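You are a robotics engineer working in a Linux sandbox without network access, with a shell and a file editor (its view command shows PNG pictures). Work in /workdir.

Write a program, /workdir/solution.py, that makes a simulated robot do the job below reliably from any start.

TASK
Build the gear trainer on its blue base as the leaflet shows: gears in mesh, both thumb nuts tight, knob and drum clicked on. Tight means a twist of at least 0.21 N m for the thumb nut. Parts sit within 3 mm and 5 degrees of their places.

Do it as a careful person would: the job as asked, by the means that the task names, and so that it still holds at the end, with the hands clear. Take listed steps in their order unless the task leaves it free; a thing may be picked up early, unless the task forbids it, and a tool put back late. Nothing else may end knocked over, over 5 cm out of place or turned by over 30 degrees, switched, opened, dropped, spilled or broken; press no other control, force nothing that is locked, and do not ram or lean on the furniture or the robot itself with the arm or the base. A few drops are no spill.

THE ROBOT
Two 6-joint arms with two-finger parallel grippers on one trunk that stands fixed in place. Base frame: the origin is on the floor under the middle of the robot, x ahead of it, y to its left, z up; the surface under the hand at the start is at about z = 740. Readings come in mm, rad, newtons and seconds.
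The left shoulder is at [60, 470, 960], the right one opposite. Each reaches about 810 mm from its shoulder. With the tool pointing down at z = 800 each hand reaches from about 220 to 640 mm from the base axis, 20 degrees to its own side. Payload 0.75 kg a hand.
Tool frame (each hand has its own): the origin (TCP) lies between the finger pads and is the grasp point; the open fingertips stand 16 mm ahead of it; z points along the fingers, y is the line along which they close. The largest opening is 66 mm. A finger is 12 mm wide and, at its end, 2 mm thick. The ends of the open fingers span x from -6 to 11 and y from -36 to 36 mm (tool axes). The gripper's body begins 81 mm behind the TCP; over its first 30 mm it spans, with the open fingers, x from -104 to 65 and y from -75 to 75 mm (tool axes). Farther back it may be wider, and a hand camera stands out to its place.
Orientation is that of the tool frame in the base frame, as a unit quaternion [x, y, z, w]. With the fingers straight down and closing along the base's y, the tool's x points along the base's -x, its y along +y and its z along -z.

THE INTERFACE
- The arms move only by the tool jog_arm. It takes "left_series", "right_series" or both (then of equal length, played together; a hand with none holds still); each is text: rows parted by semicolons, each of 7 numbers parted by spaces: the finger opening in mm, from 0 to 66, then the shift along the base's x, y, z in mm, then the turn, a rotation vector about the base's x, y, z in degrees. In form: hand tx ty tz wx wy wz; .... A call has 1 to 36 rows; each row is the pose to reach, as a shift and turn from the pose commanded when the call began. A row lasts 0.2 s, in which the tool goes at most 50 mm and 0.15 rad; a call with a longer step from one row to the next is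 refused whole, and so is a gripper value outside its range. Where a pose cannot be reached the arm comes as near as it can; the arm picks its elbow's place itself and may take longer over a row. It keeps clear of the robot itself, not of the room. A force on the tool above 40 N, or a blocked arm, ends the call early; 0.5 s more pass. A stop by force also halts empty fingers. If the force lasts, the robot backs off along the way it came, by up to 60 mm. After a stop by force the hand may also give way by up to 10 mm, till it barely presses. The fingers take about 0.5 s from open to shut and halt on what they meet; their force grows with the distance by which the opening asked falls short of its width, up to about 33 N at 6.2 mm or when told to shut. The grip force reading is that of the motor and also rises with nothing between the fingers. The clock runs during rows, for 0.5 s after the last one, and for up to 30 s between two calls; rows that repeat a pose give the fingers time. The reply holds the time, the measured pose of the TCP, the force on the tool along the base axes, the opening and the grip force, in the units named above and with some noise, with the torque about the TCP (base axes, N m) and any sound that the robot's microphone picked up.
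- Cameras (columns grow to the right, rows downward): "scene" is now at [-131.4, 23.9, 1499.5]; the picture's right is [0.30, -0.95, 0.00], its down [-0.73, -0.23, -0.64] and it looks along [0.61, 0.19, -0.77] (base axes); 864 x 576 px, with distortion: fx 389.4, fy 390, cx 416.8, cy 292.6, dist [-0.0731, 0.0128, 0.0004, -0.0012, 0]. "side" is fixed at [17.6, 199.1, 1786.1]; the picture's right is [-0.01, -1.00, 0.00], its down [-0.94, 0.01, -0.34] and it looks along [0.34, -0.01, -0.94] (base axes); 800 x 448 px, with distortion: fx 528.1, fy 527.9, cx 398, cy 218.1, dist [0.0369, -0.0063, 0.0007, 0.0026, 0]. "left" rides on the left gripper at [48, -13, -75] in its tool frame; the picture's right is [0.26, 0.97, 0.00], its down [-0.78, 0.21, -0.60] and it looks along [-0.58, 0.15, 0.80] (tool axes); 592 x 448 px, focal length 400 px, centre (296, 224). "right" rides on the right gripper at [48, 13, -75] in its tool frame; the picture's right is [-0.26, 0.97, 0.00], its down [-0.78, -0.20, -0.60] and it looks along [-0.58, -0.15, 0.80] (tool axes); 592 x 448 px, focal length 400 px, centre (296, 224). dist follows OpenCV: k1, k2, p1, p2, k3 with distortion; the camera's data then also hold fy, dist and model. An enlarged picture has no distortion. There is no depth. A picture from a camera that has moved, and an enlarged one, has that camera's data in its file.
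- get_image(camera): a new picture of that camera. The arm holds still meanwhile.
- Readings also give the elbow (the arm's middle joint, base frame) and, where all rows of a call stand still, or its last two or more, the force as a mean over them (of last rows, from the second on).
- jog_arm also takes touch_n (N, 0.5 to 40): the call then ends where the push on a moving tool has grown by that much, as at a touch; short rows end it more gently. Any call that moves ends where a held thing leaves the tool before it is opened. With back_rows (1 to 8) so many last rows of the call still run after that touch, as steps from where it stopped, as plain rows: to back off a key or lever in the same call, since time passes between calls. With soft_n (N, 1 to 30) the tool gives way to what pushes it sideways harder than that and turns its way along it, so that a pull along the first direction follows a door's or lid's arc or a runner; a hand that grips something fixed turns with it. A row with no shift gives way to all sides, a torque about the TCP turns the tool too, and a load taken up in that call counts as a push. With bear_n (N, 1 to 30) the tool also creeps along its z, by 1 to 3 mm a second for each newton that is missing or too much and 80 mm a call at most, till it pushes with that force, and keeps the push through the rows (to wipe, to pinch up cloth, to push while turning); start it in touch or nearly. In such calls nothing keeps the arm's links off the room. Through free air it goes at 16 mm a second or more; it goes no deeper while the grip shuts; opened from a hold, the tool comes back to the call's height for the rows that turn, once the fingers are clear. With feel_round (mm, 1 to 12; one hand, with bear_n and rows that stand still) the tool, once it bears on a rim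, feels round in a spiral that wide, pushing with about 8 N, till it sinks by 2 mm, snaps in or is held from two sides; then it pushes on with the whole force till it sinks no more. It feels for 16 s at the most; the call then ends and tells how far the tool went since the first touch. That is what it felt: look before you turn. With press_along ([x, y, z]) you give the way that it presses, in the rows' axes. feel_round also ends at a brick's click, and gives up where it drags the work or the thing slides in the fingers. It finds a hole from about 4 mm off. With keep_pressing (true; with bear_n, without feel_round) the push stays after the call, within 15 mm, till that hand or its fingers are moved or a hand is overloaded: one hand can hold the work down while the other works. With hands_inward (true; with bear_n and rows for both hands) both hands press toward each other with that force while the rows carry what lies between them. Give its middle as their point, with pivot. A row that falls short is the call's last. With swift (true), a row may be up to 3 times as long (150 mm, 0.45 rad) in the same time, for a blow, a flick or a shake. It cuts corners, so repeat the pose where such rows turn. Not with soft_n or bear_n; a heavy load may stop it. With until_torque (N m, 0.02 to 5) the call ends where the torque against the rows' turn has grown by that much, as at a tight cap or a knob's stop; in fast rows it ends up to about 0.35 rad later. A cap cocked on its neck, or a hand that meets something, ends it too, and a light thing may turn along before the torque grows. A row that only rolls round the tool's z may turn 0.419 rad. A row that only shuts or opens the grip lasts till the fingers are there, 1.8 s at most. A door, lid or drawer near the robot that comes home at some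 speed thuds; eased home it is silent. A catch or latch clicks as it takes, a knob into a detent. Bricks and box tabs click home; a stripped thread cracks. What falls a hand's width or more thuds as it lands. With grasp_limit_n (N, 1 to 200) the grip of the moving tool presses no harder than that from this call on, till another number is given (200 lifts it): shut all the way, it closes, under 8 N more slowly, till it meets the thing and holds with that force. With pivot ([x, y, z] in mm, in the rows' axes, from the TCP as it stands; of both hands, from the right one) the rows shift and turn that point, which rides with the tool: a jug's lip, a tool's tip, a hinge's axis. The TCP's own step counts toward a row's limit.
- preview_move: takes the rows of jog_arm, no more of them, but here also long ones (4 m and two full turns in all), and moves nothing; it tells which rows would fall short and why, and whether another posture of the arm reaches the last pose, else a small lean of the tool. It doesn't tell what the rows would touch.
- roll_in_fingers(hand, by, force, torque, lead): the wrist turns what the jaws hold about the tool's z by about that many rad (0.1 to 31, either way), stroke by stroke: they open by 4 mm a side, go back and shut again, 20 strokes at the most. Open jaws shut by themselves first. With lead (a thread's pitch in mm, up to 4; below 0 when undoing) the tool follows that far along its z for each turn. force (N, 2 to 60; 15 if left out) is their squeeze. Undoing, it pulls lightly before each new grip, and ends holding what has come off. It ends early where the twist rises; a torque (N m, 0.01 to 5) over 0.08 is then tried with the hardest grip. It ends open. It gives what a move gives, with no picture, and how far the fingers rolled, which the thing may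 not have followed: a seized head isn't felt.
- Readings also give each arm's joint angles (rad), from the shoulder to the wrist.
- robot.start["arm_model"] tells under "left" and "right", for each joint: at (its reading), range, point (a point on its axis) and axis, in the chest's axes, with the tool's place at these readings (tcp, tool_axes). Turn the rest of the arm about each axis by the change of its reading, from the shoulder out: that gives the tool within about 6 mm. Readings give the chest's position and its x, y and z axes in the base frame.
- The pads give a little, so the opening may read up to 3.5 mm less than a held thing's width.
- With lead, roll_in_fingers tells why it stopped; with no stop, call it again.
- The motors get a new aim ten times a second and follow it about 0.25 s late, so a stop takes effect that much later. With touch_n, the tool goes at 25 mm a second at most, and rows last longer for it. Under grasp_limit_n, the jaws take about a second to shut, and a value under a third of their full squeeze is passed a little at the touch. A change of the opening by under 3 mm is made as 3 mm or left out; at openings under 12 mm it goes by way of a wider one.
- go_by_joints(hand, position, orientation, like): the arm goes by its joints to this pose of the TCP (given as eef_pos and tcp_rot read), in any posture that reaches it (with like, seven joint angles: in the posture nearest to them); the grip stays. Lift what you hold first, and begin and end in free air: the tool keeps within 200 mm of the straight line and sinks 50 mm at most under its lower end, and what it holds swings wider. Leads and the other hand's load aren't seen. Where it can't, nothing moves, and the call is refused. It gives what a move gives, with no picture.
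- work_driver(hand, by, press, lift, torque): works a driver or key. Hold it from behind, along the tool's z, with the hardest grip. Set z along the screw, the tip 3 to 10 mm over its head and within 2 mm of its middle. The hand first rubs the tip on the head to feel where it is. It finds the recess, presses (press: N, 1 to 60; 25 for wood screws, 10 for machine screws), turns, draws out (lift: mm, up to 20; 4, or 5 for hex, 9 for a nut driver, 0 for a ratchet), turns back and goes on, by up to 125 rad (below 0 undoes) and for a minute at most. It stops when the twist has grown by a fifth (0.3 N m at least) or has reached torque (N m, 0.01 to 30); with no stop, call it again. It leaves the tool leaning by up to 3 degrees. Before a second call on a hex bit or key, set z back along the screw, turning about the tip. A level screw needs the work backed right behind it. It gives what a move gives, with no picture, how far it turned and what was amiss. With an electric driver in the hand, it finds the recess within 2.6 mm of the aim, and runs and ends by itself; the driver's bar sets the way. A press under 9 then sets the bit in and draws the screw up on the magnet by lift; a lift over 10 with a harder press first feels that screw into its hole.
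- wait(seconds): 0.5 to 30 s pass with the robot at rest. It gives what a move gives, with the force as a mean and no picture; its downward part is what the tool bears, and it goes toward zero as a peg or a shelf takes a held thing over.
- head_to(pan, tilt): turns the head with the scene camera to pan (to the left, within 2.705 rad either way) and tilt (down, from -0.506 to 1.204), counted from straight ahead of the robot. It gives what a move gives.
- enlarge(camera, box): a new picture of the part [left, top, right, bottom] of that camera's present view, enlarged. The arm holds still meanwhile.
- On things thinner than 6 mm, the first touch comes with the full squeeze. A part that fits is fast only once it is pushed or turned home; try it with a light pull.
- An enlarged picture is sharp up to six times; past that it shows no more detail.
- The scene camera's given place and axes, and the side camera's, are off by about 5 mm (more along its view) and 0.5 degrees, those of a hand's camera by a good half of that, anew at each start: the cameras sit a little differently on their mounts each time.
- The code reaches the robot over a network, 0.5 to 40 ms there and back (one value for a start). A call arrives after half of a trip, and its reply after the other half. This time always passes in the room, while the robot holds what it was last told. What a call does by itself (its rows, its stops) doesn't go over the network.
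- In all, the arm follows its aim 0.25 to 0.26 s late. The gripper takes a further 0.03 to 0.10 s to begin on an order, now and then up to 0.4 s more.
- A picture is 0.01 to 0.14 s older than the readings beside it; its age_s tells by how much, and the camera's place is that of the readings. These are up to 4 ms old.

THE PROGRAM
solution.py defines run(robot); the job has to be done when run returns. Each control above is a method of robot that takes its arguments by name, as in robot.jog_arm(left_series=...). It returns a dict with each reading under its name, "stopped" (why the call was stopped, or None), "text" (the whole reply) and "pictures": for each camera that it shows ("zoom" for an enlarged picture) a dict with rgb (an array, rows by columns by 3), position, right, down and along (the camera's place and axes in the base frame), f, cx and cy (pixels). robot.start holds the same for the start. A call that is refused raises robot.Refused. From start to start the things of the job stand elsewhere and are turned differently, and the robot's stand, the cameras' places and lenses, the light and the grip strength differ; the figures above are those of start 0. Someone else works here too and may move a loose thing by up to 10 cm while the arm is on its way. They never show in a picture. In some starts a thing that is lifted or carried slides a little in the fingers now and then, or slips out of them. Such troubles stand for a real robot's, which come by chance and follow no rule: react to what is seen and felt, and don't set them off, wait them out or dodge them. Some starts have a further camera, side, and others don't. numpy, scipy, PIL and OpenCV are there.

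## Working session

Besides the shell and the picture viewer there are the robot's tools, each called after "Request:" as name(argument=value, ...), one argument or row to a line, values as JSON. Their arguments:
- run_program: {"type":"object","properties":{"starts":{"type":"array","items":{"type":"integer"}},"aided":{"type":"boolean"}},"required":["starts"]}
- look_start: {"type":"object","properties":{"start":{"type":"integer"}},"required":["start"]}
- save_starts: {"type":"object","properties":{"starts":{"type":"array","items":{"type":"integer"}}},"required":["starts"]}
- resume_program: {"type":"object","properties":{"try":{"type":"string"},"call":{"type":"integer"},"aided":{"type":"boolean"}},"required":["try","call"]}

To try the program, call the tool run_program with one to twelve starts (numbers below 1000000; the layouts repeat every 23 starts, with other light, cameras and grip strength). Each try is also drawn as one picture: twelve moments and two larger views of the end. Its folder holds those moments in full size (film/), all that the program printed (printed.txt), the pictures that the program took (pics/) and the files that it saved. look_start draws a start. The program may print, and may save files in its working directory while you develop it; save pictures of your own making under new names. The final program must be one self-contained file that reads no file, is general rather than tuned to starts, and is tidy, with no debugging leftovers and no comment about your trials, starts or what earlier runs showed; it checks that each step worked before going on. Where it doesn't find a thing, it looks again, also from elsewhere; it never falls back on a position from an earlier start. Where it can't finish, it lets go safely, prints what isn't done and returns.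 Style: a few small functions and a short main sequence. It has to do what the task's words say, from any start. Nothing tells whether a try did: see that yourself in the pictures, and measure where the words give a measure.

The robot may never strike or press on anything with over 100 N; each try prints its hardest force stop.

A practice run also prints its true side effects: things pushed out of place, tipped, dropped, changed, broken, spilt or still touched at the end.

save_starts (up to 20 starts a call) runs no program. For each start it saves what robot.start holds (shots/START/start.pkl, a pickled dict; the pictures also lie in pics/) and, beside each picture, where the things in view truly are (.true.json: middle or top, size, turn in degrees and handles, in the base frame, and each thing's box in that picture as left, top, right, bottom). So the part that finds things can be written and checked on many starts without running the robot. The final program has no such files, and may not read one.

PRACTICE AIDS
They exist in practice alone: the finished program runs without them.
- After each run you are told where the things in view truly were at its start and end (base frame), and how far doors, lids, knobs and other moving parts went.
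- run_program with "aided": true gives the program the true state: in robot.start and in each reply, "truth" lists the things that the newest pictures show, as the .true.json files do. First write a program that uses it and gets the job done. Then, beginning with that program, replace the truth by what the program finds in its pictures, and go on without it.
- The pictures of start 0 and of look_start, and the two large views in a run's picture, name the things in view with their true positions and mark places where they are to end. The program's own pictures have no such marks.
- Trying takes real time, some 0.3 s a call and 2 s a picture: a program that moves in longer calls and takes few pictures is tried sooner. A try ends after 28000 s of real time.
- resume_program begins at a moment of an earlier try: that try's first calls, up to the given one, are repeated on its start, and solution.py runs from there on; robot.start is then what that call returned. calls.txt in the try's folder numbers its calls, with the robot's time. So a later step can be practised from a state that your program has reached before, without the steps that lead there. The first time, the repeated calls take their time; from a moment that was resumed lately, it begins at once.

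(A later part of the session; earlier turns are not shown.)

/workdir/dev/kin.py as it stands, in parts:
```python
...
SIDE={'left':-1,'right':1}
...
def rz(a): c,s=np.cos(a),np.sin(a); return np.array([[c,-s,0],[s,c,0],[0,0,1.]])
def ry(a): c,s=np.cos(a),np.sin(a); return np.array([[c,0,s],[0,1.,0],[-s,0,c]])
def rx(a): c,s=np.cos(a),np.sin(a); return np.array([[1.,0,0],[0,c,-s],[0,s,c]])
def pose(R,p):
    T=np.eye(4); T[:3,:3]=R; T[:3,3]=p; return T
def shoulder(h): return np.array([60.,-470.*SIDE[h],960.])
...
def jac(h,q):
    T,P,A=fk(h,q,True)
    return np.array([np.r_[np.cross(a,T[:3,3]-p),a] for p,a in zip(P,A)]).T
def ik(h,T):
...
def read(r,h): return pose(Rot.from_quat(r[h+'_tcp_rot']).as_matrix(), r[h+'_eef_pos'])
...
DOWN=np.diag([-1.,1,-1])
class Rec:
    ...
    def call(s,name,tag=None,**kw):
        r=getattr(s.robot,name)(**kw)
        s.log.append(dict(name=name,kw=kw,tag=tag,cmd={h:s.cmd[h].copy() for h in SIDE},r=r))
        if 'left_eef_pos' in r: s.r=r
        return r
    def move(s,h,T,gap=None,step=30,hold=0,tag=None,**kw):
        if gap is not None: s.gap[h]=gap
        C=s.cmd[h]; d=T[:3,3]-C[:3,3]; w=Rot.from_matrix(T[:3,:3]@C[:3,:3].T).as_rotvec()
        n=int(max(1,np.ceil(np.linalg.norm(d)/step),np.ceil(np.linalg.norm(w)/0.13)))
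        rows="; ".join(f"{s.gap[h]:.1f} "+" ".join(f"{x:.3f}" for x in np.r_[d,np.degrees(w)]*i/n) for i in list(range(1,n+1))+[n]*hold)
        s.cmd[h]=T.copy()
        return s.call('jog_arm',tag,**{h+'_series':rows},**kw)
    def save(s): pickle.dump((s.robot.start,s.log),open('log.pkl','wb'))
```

```bash
cd /workdir; d=$(ls -d runs/* | tail -1); python3 - $d <<'EOF'
import sys; sys.path.insert(0,'/workdir/dev')
from kin import *
np.set_printoptions(linewidth=200,suppress=True,precision=1)
st,log=pickle.load(open(sys.argv[1]+'/log.pkl','rb'))
for l in log:
    if l['tag']:
        h,j,a=l['tag']; r=l['r']; qc=ik(h,l['cmd'][h]); q=ik(h,read(r,h))
        tau=jac(h,q).T@np.r_[np.array(r[h+'_contact_force'])/1000,r[h+'_ft_torque']]
        if h=='left' or a in (0.06,-0.06): print(h[0],j,a,'lag mrad',(qc-q)*1000,'tau',np.round(tau,2).tolist())
EOF
```

```text
l 0 0.06 lag mrad [-1.3  3.6 -8.9 10.9  7.2 -6. ] tau [0.03, -0.65, -1.28, -0.1, -0.4, -0.05]
l 0 0.0 lag mrad [-0.5  4.  -9.5 12.5  6.4 -7.9] tau [-0.05, -0.73, -1.9, -0.07, -0.89, -0.03]
l 0 -0.06 lag mrad [ -0.7   5.5 -11.4   9.7   4.1  -6.9] tau [-0.36, -0.23, 0.13, -0.23, 0.19, -0.03]
l 0 -0.04 lag mrad [  1.7   5.6 -11.9   9.7   4.4  -8.5] tau [-0.22, 0.42, 1.52, -0.13, 0.92, -0.01]
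l 0 -0.035 lag mrad [  2.7   6.  -11.5   8.    4.8  -5.7] tau [-0.3, 0.02, 0.53, -0.2, 0.32, 0.0]
l 0 -0.03 lag mrad [  3.1   5.9 -11.7   8.    5.1  -4.3] tau [-0.09, -0.55, 0.03, -0.15, 0.4, -0.03]
l 0 -0.02 lag mrad [  2.8   5.6 -11.5   8.    5.2  -4.6] tau [0.11, 0.06, -0.18, -0.07, -0.1, -0.07]
l 0 0.0 lag mrad [  0.2   4.9 -10.6   6.5   3.3  -4.6] tau [-0.06, -0.14, -0.41, -0.08, -0.01, -0.01]
l 1 0.06 lag mrad [ -1.7  13.6 -11.5  11.1   4.7  -8.7] tau [-0.2, -0.81, 0.36, -0.03, 0.74, 0.01]
l 1 0.0 lag mrad [ -2.  -12.6  -8.8   9.7   0.8  -8.2] tau [0.19, 0.88, -1.92, -0.03, -1.58, -0.05]
l 1 -0.06 lag mrad [ -1.5 -17.3 -10.4   6.2   2.2  -4.1] tau [-0.35, 2.14, 0.8, -0.14, -0.62, 0.0]
l 1 -0.04 lag mrad [ -2.    4.  -10.6   7.7   2.6  -5.2] tau [-0.23, 0.64, 1.52, -0.17, 0.57, -0.03]
l 1 -0.035 lag mrad [-2.1  8.1 -9.3  7.7  2.2 -5.2] tau [0.22, -0.67, -0.08, 0.05, 0.46, 0.01]
l 1 -0.03 lag mrad [-1.7 13.  -9.4  7.7  2.5 -4.9] tau [-0.14, -0.83, -0.58, 0.06, 0.15, 0.03]
l 1 -0.02 lag mrad [-1.4 10.2 -9.   7.   4.8 -4.4] tau [-0.25, -0.57, 0.54, -0.1, 0.61, 0.02]
l 1 0.0 lag mrad [-2.  11.6 -8.3 10.3  4.5 -6.4] tau [-0.06, -1.09, -0.28, -0.02, 0.26, 0.0]
l 2 0.06 lag mrad [-1.5  9.6 -0.4  8.9  4.6 -7.5] tau [-0.22, -1.29, -1.7, -0.07, -0.66, 0.01]
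l 2 0.0 lag mrad [ -1.7   7.4 -16.6   9.9   4.3  -6. ] tau [0.05, 0.59, 2.9, 0.09, 1.51, 0.01]
l 2 -0.06 lag mrad [ -1.8   7.8 -20.7   9.6   3.3  -7.6] tau [-0.01, 0.79, 3.29, -0.1, 2.15, 0.02]
l 2 -0.04 lag mrad [-1.4  5.8 -3.2  6.9  2.  -6.3] tau [0.05, -1.16, -1.58, -0.09, -0.41, -0.06]
l 2 -0.035 lag mrad [-1.9  6.7 -6.8  7.2  6.8 -6.9] tau [0.22, -1.11, -1.99, 0.02, -0.65, -0.04]
l 2 -0.03 lag mrad [-1.6  7.2 -4.2  7.7  3.1 -6.8] tau [-0.11, -0.86, 0.49, -0.01, 0.5, -0.01]
l 2 -0.02 lag mrad [-2.   6.   0.1  8.5  1.4 -7.6] tau [0.04, -1.57, -1.87, 0.03, -0.65, 0.0]
l 2 0.0 lag mrad [ -4.3   5.2   0.1   7.4  -0.5 -11.4] tau [0.01, -0.95, -1.82, -0.09, -0.83, -0.01]
l 3 0.06 lag mrad [ -6.6   6.8  -4.1  14.    4.2 -14.9] tau [-0.25, -0.73, -1.12, -0.18, -0.43, -0.02]
l 3 0.0 lag mrad [ -6.4   6.   -3.4   4.3   1.9 -10.2] tau [-0.04, -0.36, 0.26, 0.1, 0.17, 0.03]
l 3 -0.06 lag mrad [-6.   5.6 -3.8  0.9  1.2 -6. ] tau [-0.2, -0.18, 1.36, 0.02, 0.91, 0.01]
l 3 -0.04 lag mrad [-5.6  5.7 -5.6 14.5  5.3 -5. ] tau [0.34, -1.69, -2.13, -0.06, -0.5, -0.07]
l 3 -0.035 lag mrad [-5.2  3.6 -3.7 11.8  3.4 -5.3] tau [0.09, -1.47, -1.92, -0.15, -0.44, -0.06]
l 3 -0.03 lag mrad [-5.2  3.9 -4.4 13.7  3.6 -5.9] tau [-0.03, -0.73, -0.56, -0.13, -0.3, -0.05]
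l 3 -0.02 lag mrad [-4.7  5.9 -8.4 12.7  6.2 -4.8] tau [0.06, -0.86, -1.66, -0.15, -0.59, -0.06]
l 3 0.0 lag mrad [-4.1  4.8 -8.1  9.1  6.8 -4. ] tau [0.08, -0.48, -0.25, -0.09, -0.19, -0.04]
l 4 0.06 lag mrad [-4.3  5.1 -8.4  7.6 12.8 -3.4] tau [-0.06, -0.83, -1.13, -0.09, -0.61, 0.01]
l 4 0.0 lag mrad [-3.7  4.6 -8.2  8.4 -2.9 -3.3] tau [0.08, -0.08, 0.04, 0.0, 0.25, -0.02]
l 4 -0.06 lag mrad [-4.   5.4 -9.6  8.4 -7.  -5.8] tau [-0.46, 0.55, 1.63, -0.27, 1.08, -0.03]
l 4 -0.04 lag mrad [-3.9  4.4 -7.9  8.6  9.5 -5.8] tau [-0.23, -0.12, -0.35, 0.04, -0.41, 0.02]
l 4 -0.035 lag mrad [-3.9  3.8 -6.4  7.6  6.5 -3.3] tau [0.19, 0.18, 1.13, 0.01, 0.47, -0.03]
l 4 -0.03 lag mrad [-3.7  4.5 -7.2  5.7 -2.8 -2.2] tau [0.2, 0.79, 3.2, 0.16, 1.67, 0.0]
l 4 -0.02 lag mrad [-3.7  4.5 -7.2  5.7  7.2 -2.2] tau [0.07, -0.07, -0.37, 0.06, -0.26, 0.0]
l 4 0.0 lag mrad [-4.   3.1 -6.   9.1  6.3 -1.9] tau [-0.14, 0.15, 0.32, 0.02, -0.07, 0.04]
l 5 0.06 lag mrad [-3.3  3.9 -6.8  9.4  3.3 -5.3] tau [-0.21, 0.37, 1.19, 0.01, 0.43, 0.02]
l 5 0.0 lag mrad [ -4.1   3.9  -6.8  11.    2.2 -14.9] tau [-0.02, -0.21, -0.24, -0.05, 0.01, 0.01]
l 5 -0.06 lag mrad [ -4.6   4.3  -7.5  12.5   4.3 -16. ] tau [0.16, -0.7, -1.78, -0.07, -0.69, -0.04]
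l 5 -0.04 lag mrad [-4.8  4.  -7.3 12.5  4.5 -0.2] tau [-0.03, -0.9, -1.8, -0.18, -0.62, -0.04]
l 5 -0.035 lag mrad [-4.1  4.6 -8.6 10.8  6.4  0.3] tau [0.08, -0.76, -1.81, -0.1, -0.7, -0.05]
l 5 -0.03 lag mrad [-3.7  4.8 -9.3 10.8  6.8 -4.3] tau [-0.26, -0.96, -1.95, -0.2, -0.73, -0.04]
l 5 -0.02 lag mrad [-3.9  4.6 -8.9 10.8  6.7 -6.5] tau [-0.05, -0.43, -1.84, -0.16, -0.86, -0.07]
l 5 0.0 lag mrad [-4.1  4.6 -9.3 11.1  4.1 -6.8] tau [-0.54, 0.12, 0.11, -0.18, -0.02, 0.0]
r 0 0.06 lag mrad [ -0.7  18.7 -24.   -3.1  13.    3.7] tau [0.57, 0.48, 2.13, 0.25, 1.97, -0.03]
r 0 -0.06 lag mrad [  1.1  20.1 -27.5   1.8  11.5  -1. ] tau [0.01, 1.15, 3.2, 0.08, 2.53, 0.01]
r 1 0.06 lag mrad [ -0.8  23.3 -23.3  -0.6  11.6  -2.7] tau [-0.11, -1.09, -0.01, 0.04, 0.69, -0.0]
r 1 -0.06 lag mrad [ -0.7 -21.3 -15.3   0.8   5.   -2.7] tau [-0.42, 2.89, 0.58, -0.07, -1.13, 0.01]
r 2 0.06 lag mrad [ -0.8  16.9 -19.3  -2.5  10.   -0.5] tau [0.24, -1.29, -1.48, 0.17, -0.63, 0.03]
r 2 -0.06 lag mrad [  0.4  19.4 -29.8  -0.9  10.3   2.4] tau [0.01, 1.6, 3.65, -0.04, 3.02, -0.01]
r 3 0.06 lag mrad [ -0.4   8.4 -14.4   4.2   5.9   0.7] tau [-0.21, -0.75, -1.97, -0.15, -1.47, -0.02]
r 3 -0.06 lag mrad [  0.3   9.4 -22.1  -8.9   9.1   3.4] tau [-0.32, 2.37, 3.25, 0.06, 1.86, 0.03]
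r 4 0.06 lag mrad [  0.2   7.5 -14.7   0.   11.6   0.2] tau [0.14, -0.28, -0.63, -0.01, -0.64, 0.0]
r 4 -0.06 lag mrad [  0.4   8.7 -18.8  -0.3   2.9  -1.6] tau [0.28, 0.42, 0.61, 0.02, 0.51, 0.02]
r 5 0.06 lag mrad [ -0.2   7.6 -24.9   0.7  12.9   5.7] tau [-0.26, -1.59, -3.5, -0.06, -2.56, 0.02]
r 5 -0.06 lag mrad [  0.5   9.6 -19.6  -3.4   4.6  -3.2] tau [-0.03, 1.97, 3.28, -0.09, 2.13, -0.03]
```

```bash
cd /workdir; cat > solution.py <<'EOF'
import sys; sys.path.insert(0,'/workdir/dev')
from kin import *
def tool(h,p,yaw=0,lean=0,roll=0):
    d=np.array(p)-shoulder(h); az=np.arctan2(d[1],d[0])
    return pose(rz(az)@ry(-np.radians(lean))@rx(np.radians(roll))@rz(np.radians(yaw))@DOWN,p)
def run(robot):
    b=Rec(robot)
    b.move('right',pose(DOWN,[330,-350,1000]))
    b.move('left',pose(DOWN,[330,450,1000]))
    b.call('enlarge','base',camera='scene',box=[370,255,514,351])
    b.call('enlarge','base',camera='side',box=[335,140,535,252])
    h='left'
    for p,yaw,lean,roll in [([430,160,900],40,0,0),([430,160,860],40,0,0),([450,140,830],40,0,0),([450,140,830],0,0,0),([450,140,850],-50,0,0),([450,140,850],90,0,0),([450,140,850],130,0,0),
        ([450,140,850],0,20,0),([450,140,850],0,-15,0),([450,140,850],0,0,20),([450,140,850],0,0,-20),([400,220,900],0,0,0),([400,220,950],0,0,0),([440,60,900],40,0,0),([450,140,830],40,0,0),([380,140,870],40,20,0),([520,140,900],40,-10,0),([450,140,830],40,0,0)]:
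        b.move(h,tool(h,p,yaw,lean,roll),hold=1)
        b.call('get_image',(p,yaw,lean,roll),camera=h)
    for g in (50,30,12,0):
        b.move(h,b.cmd[h],gap=g,hold=3)
        b.call('get_image',('gap',g),camera=h)
    b.move(h,tool(h,[400,300,930]),gap=66)
    for p,yaw in (([300,300,850],30),([270,456,870],0),([440,373,870],0),([345,150,800],40),([560,159,830],40)):
        b.move(h,tool(h,[p[0],p[1],920],yaw)); b.move(h,tool(h,p,yaw))
        b.call('get_image',('part',p),camera=h)
        b.move(h,tool(h,[p[0],p[1],920],yaw))
    b.move('left',pose(DOWN,[330,450,1000]))
    h='right'
    for p,yaw in (([410,-80,830],-45),([280,-9,790],-45),([295,-184,790],-45)):
        b.move(h,tool(h,[p[0],p[1],900],yaw)); b.move(h,tool(h,p,yaw))
        b.call('get_image',('part',p),camera=h)
        b.move(h,tool(h,[p[0],p[1],900],yaw))
    b.save()
EOF
```

```text
(no output)
```

Request:
run_program(
  starts=[0],
)

```text
start 0: the program ran to its end; ended at 86 s after 82 calls; force stops 0; side effects: none; picture: runs/005_start0/film.png
truly, at the start (base frame, mm): brass bush middle [346.0, 116.0, 748.0], turned -64.0 degrees; brass bush middle [357.0, 585.0, 748.0], turned 105.0 degrees; brass bush middle [256.0, 364.0, 748.0], turned -83.0 degrees; brass bush middle [583.0, 382.0, 748.0], turned 131.0 degrees; brass bush middle [362.0, 168.0, 748.0], turned 103.0 degrees; brass bush middle [713.0, 482.0, 748.0], turned -30.0 degrees; red gear shaft middle [290.0, 456.0, 782.0], turned -151.0 degrees; white gear shaft middle [336.0, 300.0, 776.0], turned 109.0 degrees; green gear shaft middle [473.0, 373.0, 782.0], turned -105.0 degrees; bearing bridge middle [578.0, 159.0, 745.0], turned -98.0 degrees; spacer pillar middle [484.0, -102.0, 762.0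], turned -17.0 degrees; spacer pillar middle [424.0, -59.0, 762.0], turned 155.0 degrees; thumb nut middle [285.0, -9.0, 747.0], turned -87.0 degrees; thumb nut middle [575.0, -24.0, 747.0], turned -147.0 degrees; hand knob middle [300.0, -184.0, 748.0], turned 111.0 degrees; output drum middle [431.0, -128.0, 748.0], turned 168.0 degrees
truly, at the end (base frame, mm): brass bush middle [346.0, 116.0, 748.0], turned -64.0 degrees; brass bush middle [357.0, 585.0, 748.0], turned 105.0 degrees; brass bush middle [256.0, 364.0, 748.0], turned -83.0 degrees; brass bush middle [583.0, 382.0, 748.0], turned 131.0 degrees; brass bush middle [362.0, 168.0, 748.0], turned 103.0 degrees; brass bush middle [713.0, 482.0, 748.0], turned -30.0 degrees; red gear shaft middle [290.0, 456.0, 782.0], turned -151.0 degrees; white gear shaft middle [353.0, 394.0, 772.0], turned 114.0 degrees; green gear shaft middle [473.0, 373.0, 782.0], turned -105.0 degrees; bearing bridge middle [578.0, 159.0, 745.0], turned -98.0 degrees; spacer pillar middle [484.0, -102.0, 762.0], turned -17.0 degrees; spacer pillar middle [424.0, -59.0, 762.0], turned 155.0 degrees; thumb nut middle [285.0, -9.0, 747.0], turned -87.0 degrees; thumb nut middle [575.0, -24.0, 747.0], turned -147.0 degrees; hand knob middle [300.0, -184.0, 748.0], turned 111.0 degrees; output drum middle [431.0, -128.0, 748.0], turned 168.0 degrees
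```

```bash
cd /workdir; d=$(ls -d runs/* | tail -1); cat > dev/mont.py <<'EOF'
import numpy as np, cv2
def mont(ims,path,cols=3,scale=1.0,labels=None):
    ims=[cv2.resize(np.ascontiguousarray(i),None,fx=scale,fy=scale,interpolation=cv2.INTER_AREA) if scale!=1 else np.ascontiguousarray(i).copy() for i in ims]
    H=max(i.shape[0] for i in ims); W=max(i.shape[1] for i in ims); rows=(len(ims)+cols-1)//cols
    o=np.zeros((rows*H,cols*W,3),np.uint8)
    for k,i in enumerate(ims):
        if i.ndim==2: i=np.dstack([i]*3)
        if labels: cv2.putText(i,str(labels[k]),(4,16),0,0.5,(255,0,255),1,cv2.LINE_AA)
        o[k//cols*H:k//cols*H+i.shape[0],k%cols*W:k%cols*W+i.shape[1]]=i
    cv2.imwrite(path,o[...,::-1])
EOF
python3 - $d <<'EOF'
import sys; sys.path.insert(0,'/workdir/dev')
from kin import *; from mont import mont
st,log=pickle.load(open(sys.argv[1]+'/log.pkl','rb'))
L=[l for l in log if l['name']=='get_image']
print(list(L[0]['r']))
im=[list(l['r']['pictures'].values())[0]['rgb'] for l in L]
mont([im[i] for i in (0,2,3,4,7,19,20,21)],'/tmp/a.png',4,0.66)
mont(im[22:],'/tmp/b.png',3,0.9)
EOF
```

```text
['stopped', 'text', 'taken', 'pictures']
```

View /tmp/a.png

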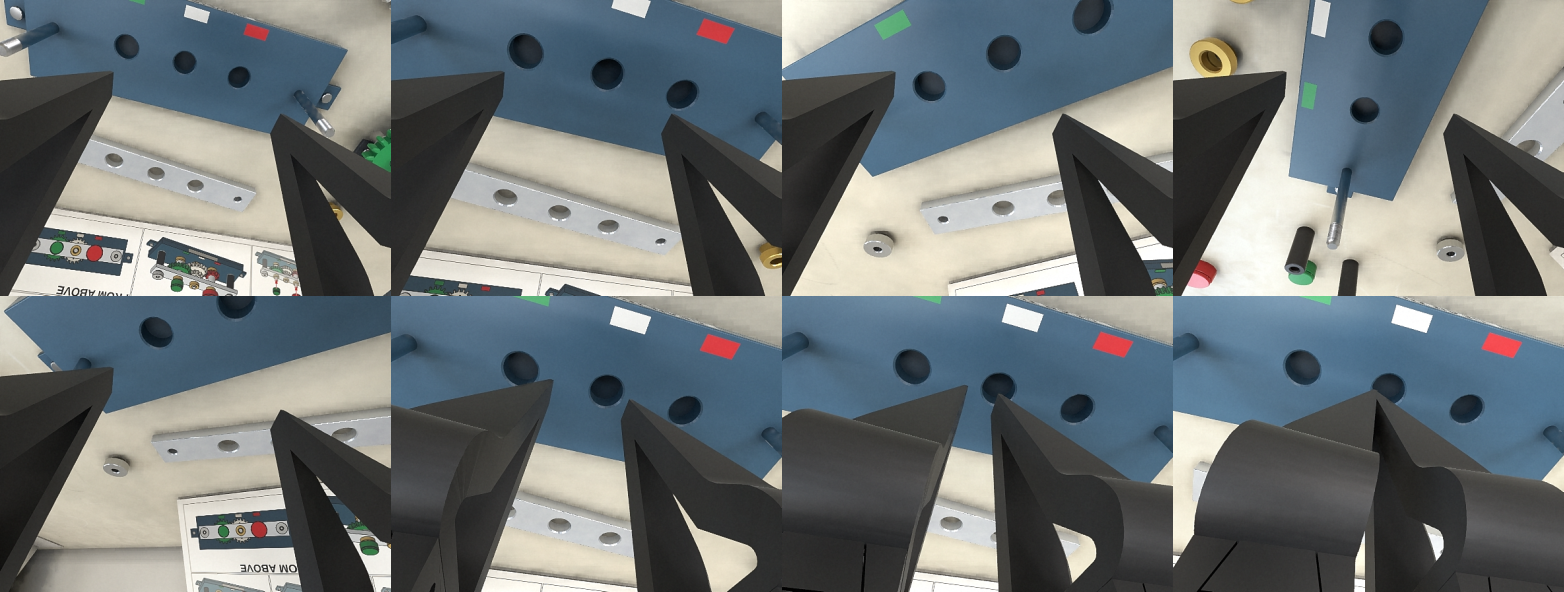

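View /tmp/b.png

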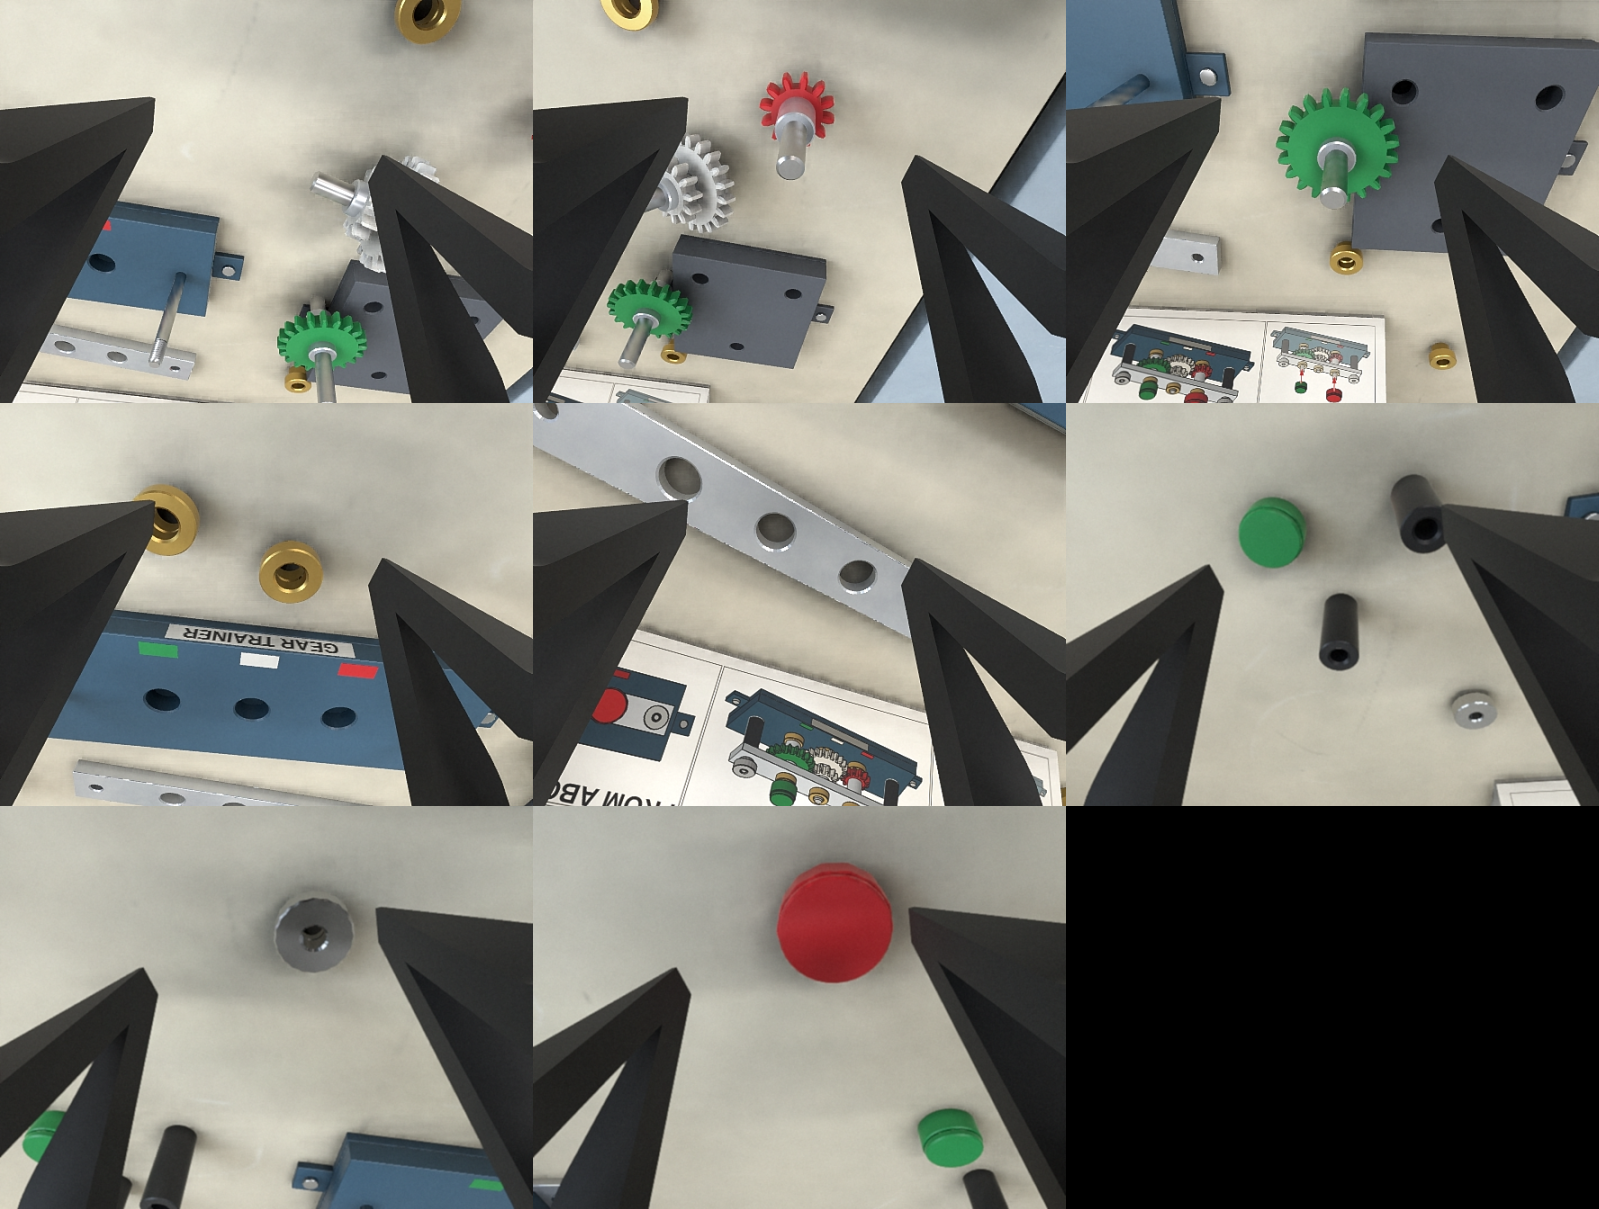

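```bash
cd /workdir; cat > dev/cam.py <<'EOF'
import numpy as np, cv2
def Rc(p): return np.array([p['right'],p['down'],p['along']]).T
def proj(p,X):
    Y=(np.asarray(X,float)-p['position'])@Rc(p)
    return Y[...,:2]/Y[...,2:]*p['f']+[p['cx'],p['cy']]
def ray(p,uv):
    uv=np.asarray(uv,float); d=np.concatenate([(uv-[p['cx'],p['cy']])/p['f'],np.ones(uv.shape[:-1]+(1,))],-1)@Rc(p).T
    return d
def hit(p,uv,z):
    d=ray(p,uv); return p['position']+d*((z-p['position'][2])/d[...,2:])
EOF
python3 - <<'EOF'
import sys; sys.path.insert(0,'/workdir/dev')
from kin import *; from mont import mont; from cam import *
st,log=pickle.load(open('runs/005_start0/log.pkl','rb'))
Z=[l['r']['pictures']['zoom'] for l in log if l['name']=='enlarge']
for z in Z: print({k:v for k,v in z.items() if k!='rgb'})
mont([z['rgb'] for z in Z],'/tmp/a.png',2)
EOF
```

```text
{'position': array([-131.4,   23.9, 1499.5]), 'right': array([ 0.3017, -0.9534,  0.    ]), 'down': array([-0.7302, -0.2311, -0.643 ]), 'along': array([ 0.613 ,  0.194 , -0.7659]), 'f': 2324.1, 'cx': 279.7, 'cy': 225.4, 'age_s': 0.038}
{'position': array([  17.6,  199.1, 1786.1]), 'right': array([-0.0146, -0.9999,  0.    ]), 'down': array([-0.9395,  0.0137, -0.3423]), 'along': array([ 0.3422, -0.005 , -0.9396]), 'f': 2111.1, 'cx': 253.2, 'cy': 312.3, 'age_s': 0.115}
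```

View /tmp/a.png

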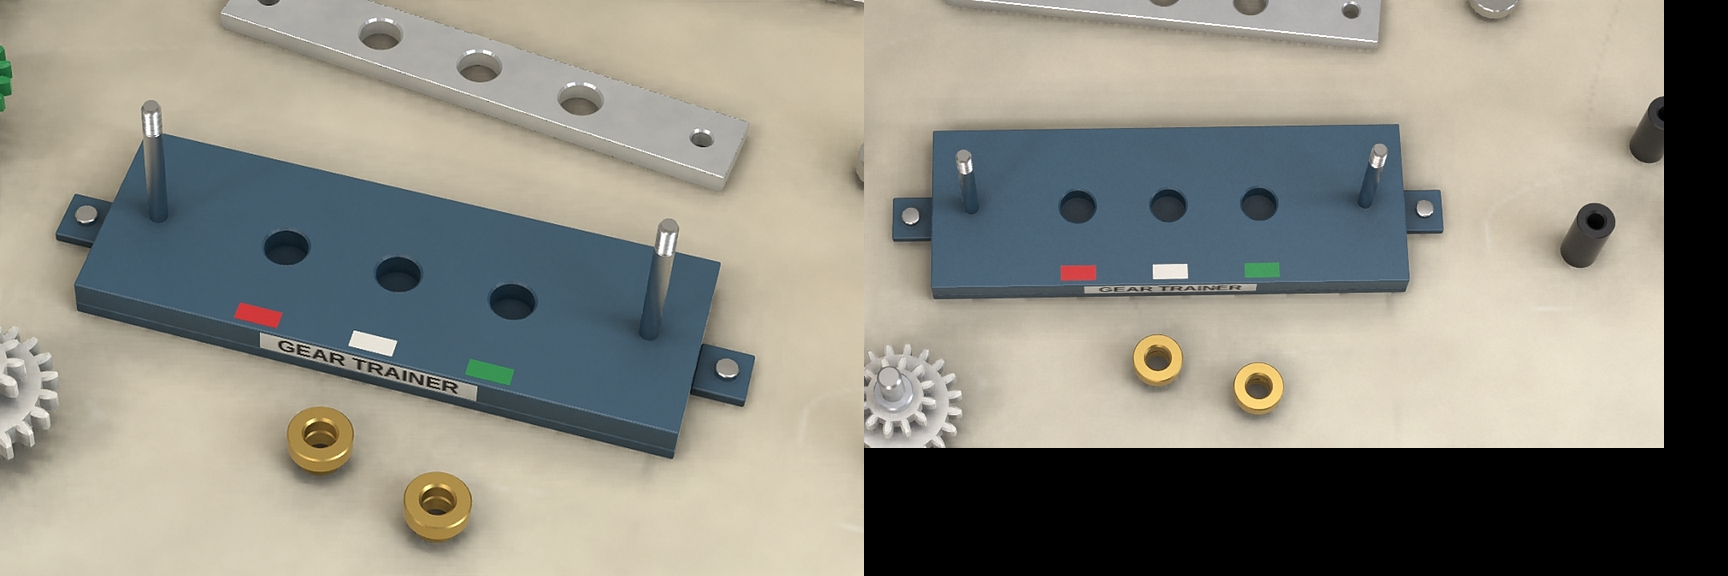

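```bash
cd /workdir; python3 - <<'EOF'
import sys; sys.path.insert(0,'/workdir/dev')
from kin import *; from mont import mont; from cam import *
np.set_printoptions(linewidth=200,suppress=True,precision=1)
st,log=pickle.load(open('runs/005_start0/log.pkl','rb'))
Z=[l['r']['pictures']['zoom'] for l in log if l['name']=='enlarge']
def height(p,foot,top,z0):
    F=hit(p,foot,z0); zs=np.arange(z0,z0+100,0.1); e=[np.linalg.norm(proj(p,[F[0],F[1],z])-top) for z in zs]; return zs[np.argmin(e)]-z0
p=Z[0]
print('thick',height(p,(673,458),(676,434),740),height(p,(78,310),(76,285),740))
zt=756
for name,pts in dict(corners=[(76,285),(676,434),(720,262),(148,131)],holes=[(286,246),(398,273),(513,300)],studs=[(158,215),(650,333)],marks=[(258,315),(372,343),(489,372)],red=[(241,303),(282,313),(277,327),(235,317)]).items():
    print(name,hit(p,pts,zt)[:,:2].tolist().__repr__()[:0],hit(p,pts,zt)[:,:2].round(1).tolist())
print('stud h',height(p,(158,215),(151,104),zt),height(p,(650,333),(668,224),zt))
print('bridge holes',hit(p,[(380,33),(479,65),(580,99),(702,138)],750).round(1).tolist(), hit(p,[(749,122),(724,177)],750).round(1).tolist())
p=Z[1]
for name,pts in dict(corners=[(933,284),(1409,280),(1399,124),(933,131)],holes=[(1078,205),(1168,204),(1259,202)],studs=[(971,208),(1366,202)],marks=[(1078,272),(1170,271),(1262,270)]).items():
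    print(name,hit(p,np.array(pts)-[864,0],zt)[:,:2].round(1).tolist())
print(hit(p,np.array([(1157,358),(1258,386)])-[864,0],757),hit(Z[0],[(320,431),(438,498)],757))
EOF
cat > solution.py <<'EOF'
import sys; sys.path.insert(0,'/workdir/dev')
from kin import *
def tool(h,p,yaw=0,lean=0,roll=0):
    d=np.array(p)-shoulder(h); az=np.arctan2(d[1],d[0])
    return pose(rz(az)@ry(-np.radians(lean))@rx(np.radians(roll))@rz(np.radians(yaw))@DOWN,p)
def run(robot):
    b=Rec(robot)
    b.move('right',pose(DOWN,[330,-400,1000]))
    b.move('left',pose(DOWN,[330,450,1000]))
    def side(h,c,dist,lean,box=None):
        T=tool(h,c,0,lean); T[:3,3]=np.array(c)-T[:3,2]*dist
        U=T.copy(); U[2,3]=max(920,T[2,3])
        b.move(h,U); b.move(h,T,hold=1)
        b.call('get_image',('part',c),camera=h)
        b.call('enlarge',('part',c),camera=h,box=box or [196,40,492,264])
        b.move(h,U)
    side('left',[473,373,795],90,40)
    side('left',[336,300,790],90,30)
    side('left',[357,585,765],60,40)
    side('left',[290,456,800],80,15)
    b.move('left',pose(DOWN,[330,450,1000]))
    side('right',[431,-128,765],60,40)
    side('right',[300,-184,765],60,40)
    side('right',[285,-9,765],60,40)
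    b.save()
EOF
```

```text
thick 16.10000000000366 16.600000000003774
corners  [[408.2, 282.0], [409.3, 33.5], [499.7, 33.2], [497.3, 282.6]]
holes  [[453.8, 206.4], [454.0, 158.2], [454.5, 109.8]]
studs  [[453.7, 262.6], [454.7, 53.2]]
marks  [[415.9, 206.3], [416.2, 158.4], [416.3, 110.2]]
red  [[419.7, 214.8], [419.8, 197.4], [412.4, 197.1], [412.1, 214.9]]
stud h 68.2000000000155 67.7000000000154
bridge holes [[590.5, 204.8, 750.0], [584.6, 157.1, 750.0], [577.9, 109.4, 750.0], [571.2, 53.7, 750.0]] [[586.7, 35.9, 750.0], [551.7, 40.4, 750.0]]
corners [[409.9, 289.5], [408.5, 41.0], [498.1, 40.8], [497.6, 290.8]]
holes [[453.5, 213.5], [453.4, 165.8], [453.8, 117.7]]
studs [[452.6, 270.1], [453.0, 61.0]]
marks [[415.5, 213.8], [415.3, 165.7], [415.2, 117.5]]
[[367.1 173.5 757. ]
 [351.2 122.1 757. ]] [[368.2 165.6 757. ]
 [352.1 113.9 757. ]]
```

Request:
run_program(
  starts=[0],
)

```text
start 0: the program ran to its end; ended at 37 s after 38 calls; force stops 0; side effects: none; picture: runs/006_start0/film.png
truly, at the start (base frame, mm): brass bush middle [346.0, 116.0, 748.0], turned -64.0 degrees; brass bush middle [357.0, 585.0, 748.0], turned 105.0 degrees; brass bush middle [256.0, 364.0, 748.0], turned -83.0 degrees; brass bush middle [583.0, 382.0, 748.0], turned 131.0 degrees; brass bush middle [362.0, 168.0, 748.0], turned 103.0 degrees; brass bush middle [713.0, 482.0, 748.0], turned -30.0 degrees; red gear shaft middle [290.0, 456.0, 782.0], turned -151.0 degrees; white gear shaft middle [336.0, 300.0, 776.0], turned 109.0 degrees; green gear shaft middle [473.0, 373.0, 782.0], turned -105.0 degrees; bearing bridge middle [578.0, 159.0, 745.0], turned -98.0 degrees; spacer pillar middle [484.0, -102.0, 762.0], turned -17.0 degrees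; spacer pillar middle [424.0, -59.0, 762.0], turned 155.0 degrees; thumb nut middle [285.0, -9.0, 747.0], turned -87.0 degrees; thumb nut middle [575.0, -24.0, 747.0], turned -147.0 degrees; hand knob middle [300.0, -184.0, 748.0], turned 111.0 degrees; output drum middle [431.0, -128.0, 748.0], turned 168.0 degrees
truly, at the end (base frame, mm): brass bush middle [346.0, 116.0, 748.0], turned -64.0 degrees; brass bush middle [357.0, 585.0, 748.0], turned 105.0 degrees; brass bush middle [256.0, 364.0, 748.0], turned -83.0 degrees; brass bush middle [583.0, 382.0, 748.0], turned 131.0 degrees; brass bush middle [362.0, 168.0, 748.0], turned 103.0 degrees; brass bush middle [713.0, 482.0, 748.0], turned -30.0 degrees; red gear shaft middle [290.0, 456.0, 782.0], turned -151.0 degrees; white gear shaft middle [336.0, 300.0, 776.0], turned 109.0 degrees; green gear shaft middle [473.0, 373.0, 782.0], turned -105.0 degrees; bearing bridge middle [578.0, 159.0, 745.0], turned -98.0 degrees; spacer pillar middle [484.0, -102.0, 762.0], turned -17.0 degrees; spacer pillar middle [424.0, -59.0, 762.0], turned 155.0 degrees; thumb nut middle [285.0, -9.0, 747.0], turned -87.0 degrees; thumb nut middle [575.0, -24.0, 747.0], turned -147.0 degrees; hand knob middle [300.0, -184.0, 748.0], turned 111.0 degrees; output drum middle [431.0, -128.0, 748.0], turned 168.0 degrees
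```

```bash
cd /workdir; d=$(ls -d runs/* | tail -1); python3 - $d <<'EOF'
import sys; sys.path.insert(0,'/workdir/dev')
from kin import *; from mont import mont
st,log=pickle.load(open(sys.argv[1]+'/log.pkl','rb'))
L=[l for l in log if l['name']=='enlarge']
im=[list(l['r']['pictures'].values())[0]['rgb'] for l in L]
mont(im,'/tmp/a.png',3,1)
EOF
```

```text
(no output)
```

View /tmp/a.png

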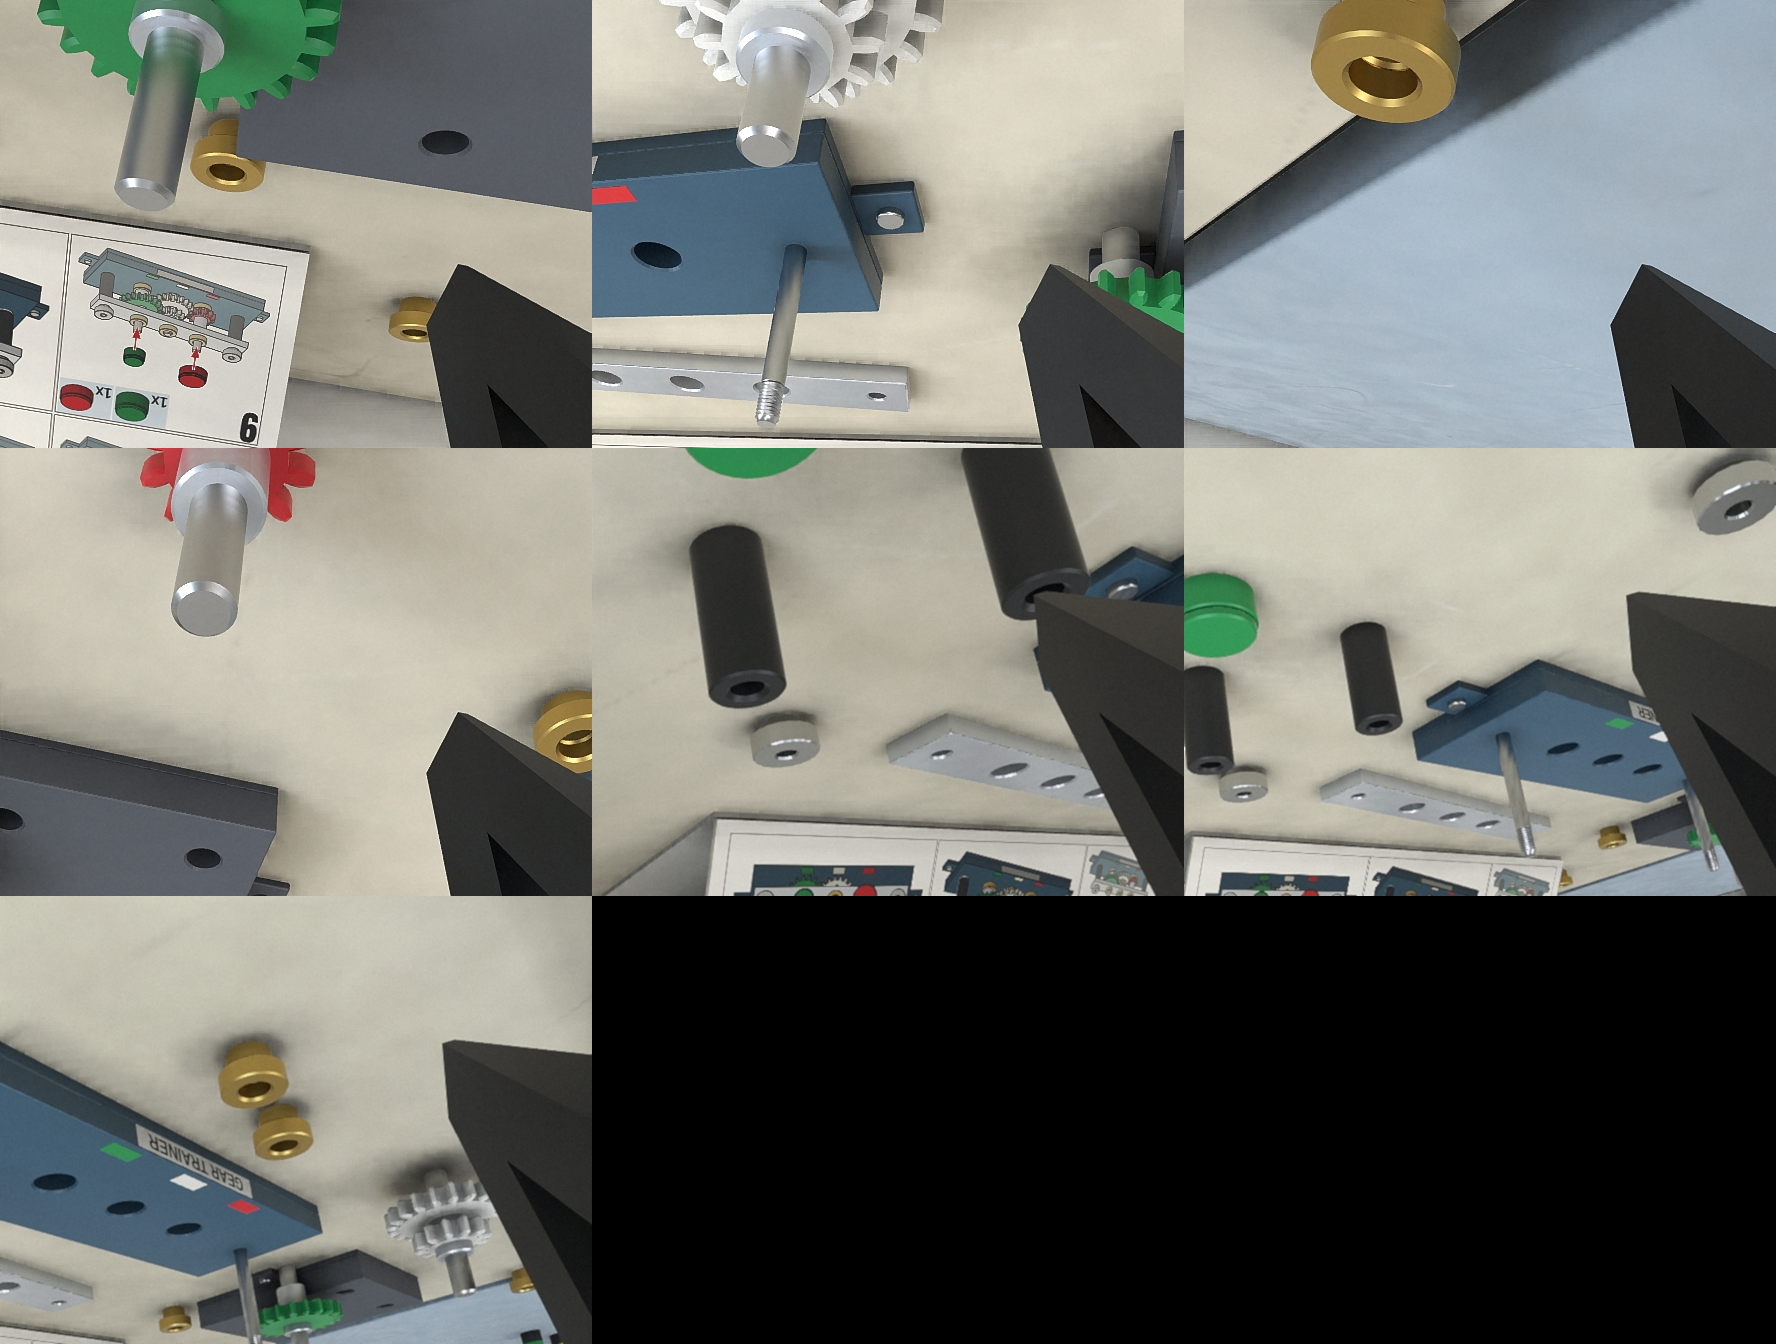

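```bash
cd /workdir; cat > solution.py <<'EOF'
import sys; sys.path.insert(0,'/workdir/dev')
from kin import *
from cam import proj
def run(robot):
    b=Rec(robot)
    b.move('right',pose(DOWN,[330,-400,1000]))
    b.move('left',pose(DOWN,[330,450,1000]))
    def side(h,c,dist,elev,size):
        c=np.array(c,float); d=c-shoulder(h); az=np.arctan2(d[1],d[0])
        R=rz(az)@ry(-np.radians(90-elev-20))@DOWN
        eye=c+dist*np.array([-np.cos(az)*np.cos(np.radians(elev)),-np.sin(az)*np.cos(np.radians(elev)),np.sin(np.radians(elev))])
        T=pose(R,eye-R@[48,13*SIDE[h],-75])
        U=T.copy(); U[2,3]=max(900,T[2,3])
        b.move(h,U); b.move(h,T,hold=1)
        p=b.call('get_image',('part',c),camera=h)['pictures'][h]
        u,v=proj(p,c); w=size*400/dist/2
        v=max(v,w)
        b.call('enlarge',('part',c),camera=h,box=[int(u-w*1.32),int(v-w),int(u+w*1.32),int(v+w)])
        b.move(h,U)
    side('left',[713,482,748],190,28,70)
    side('left',[473,373,782],210,28,120)
    side('left',[336,300,776],200,45,120)
    side('left',[290,456,782],200,55,120)
    b.move('left',pose(DOWN,[330,450,1000]))
    side('right',[431,-128,748],190,28,80)
    side('right',[575,-24,748],210,28,80)
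    b.save()
EOF
```

```text
(no output)
```

Request:
run_program(
  starts=[0],
)

```text
start 0: the program ran to its end; ended at 33 s after 33 calls; force stops 0; side effects: none; picture: runs/007_start0/film.png
truly, at the start (base frame, mm): brass bush middle [346.0, 116.0, 748.0], turned -64.0 degrees; brass bush middle [357.0, 585.0, 748.0], turned 105.0 degrees; brass bush middle [256.0, 364.0, 748.0], turned -83.0 degrees; brass bush middle [583.0, 382.0, 748.0], turned 131.0 degrees; brass bush middle [362.0, 168.0, 748.0], turned 103.0 degrees; brass bush middle [713.0, 482.0, 748.0], turned -30.0 degrees; red gear shaft middle [290.0, 456.0, 782.0], turned -151.0 degrees; white gear shaft middle [336.0, 300.0, 776.0], turned 109.0 degrees; green gear shaft middle [473.0, 373.0, 782.0], turned -105.0 degrees; bearing bridge middle [578.0, 159.0, 745.0], turned -98.0 degrees; spacer pillar middle [484.0, -102.0, 762.0], turned -17.0 degrees; spacer pillar middle [424.0, -59.0, 762.0], turned 155.0 degrees; thumb nut middle [285.0, -9.0, 747.0], turned -87.0 degrees; thumb nut middle [575.0, -24.0, 747.0], turned -147.0 degrees; hand knob middle [300.0, -184.0, 748.0], turned 111.0 degrees; output drum middle [431.0, -128.0, 748.0], turned 168.0 degrees
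truly, at the end (base frame, mm): brass bush middle [346.0, 116.0, 748.0], turned -64.0 degrees; brass bush middle [357.0, 585.0, 748.0], turned 105.0 degrees; brass bush middle [256.0, 364.0, 748.0], turned -83.0 degrees; brass bush middle [583.0, 382.0, 748.0], turned 131.0 degrees; brass bush middle [362.0, 168.0, 748.0], turned 103.0 degrees; brass bush middle [713.0, 482.0, 748.0], turned -30.0 degrees; red gear shaft middle [290.0, 456.0, 782.0], turned -151.0 degrees; white gear shaft middle [336.0, 300.0, 776.0], turned 109.0 degrees; green gear shaft middle [473.0, 373.0, 782.0], turned -105.0 degrees; bearing bridge middle [578.0, 159.0, 745.0], turned -98.0 degrees; spacer pillar middle [484.0, -102.0, 762.0], turned -17.0 degrees; spacer pillar middle [424.0, -59.0, 762.0], turned 155.0 degrees; thumb nut middle [285.0, -9.0, 747.0], turned -87.0 degrees; thumb nut middle [575.0, -24.0, 747.0], turned -147.0 degrees; hand knob middle [300.0, -184.0, 748.0], turned 111.0 degrees; output drum middle [431.0, -128.0, 748.0], turned 168.0 degrees
```

```bash
cd /workdir; d=$(ls -d runs/* | tail -1); python3 - $d <<'EOF'
import sys; sys.path.insert(0,'/workdir/dev')
from kin import *; from mont import mont
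st,log=pickle.load(open(sys.argv[1]+'/log.pkl','rb'))
L=[l for l in log if l['name']=='enlarge']
im=[list(l['r']['pictures'].values())[0]['rgb'][::-1,::-1] for l in L]
mont(im,'/tmp/a.png',3,1)
EOF
```

```text
(no output)
```

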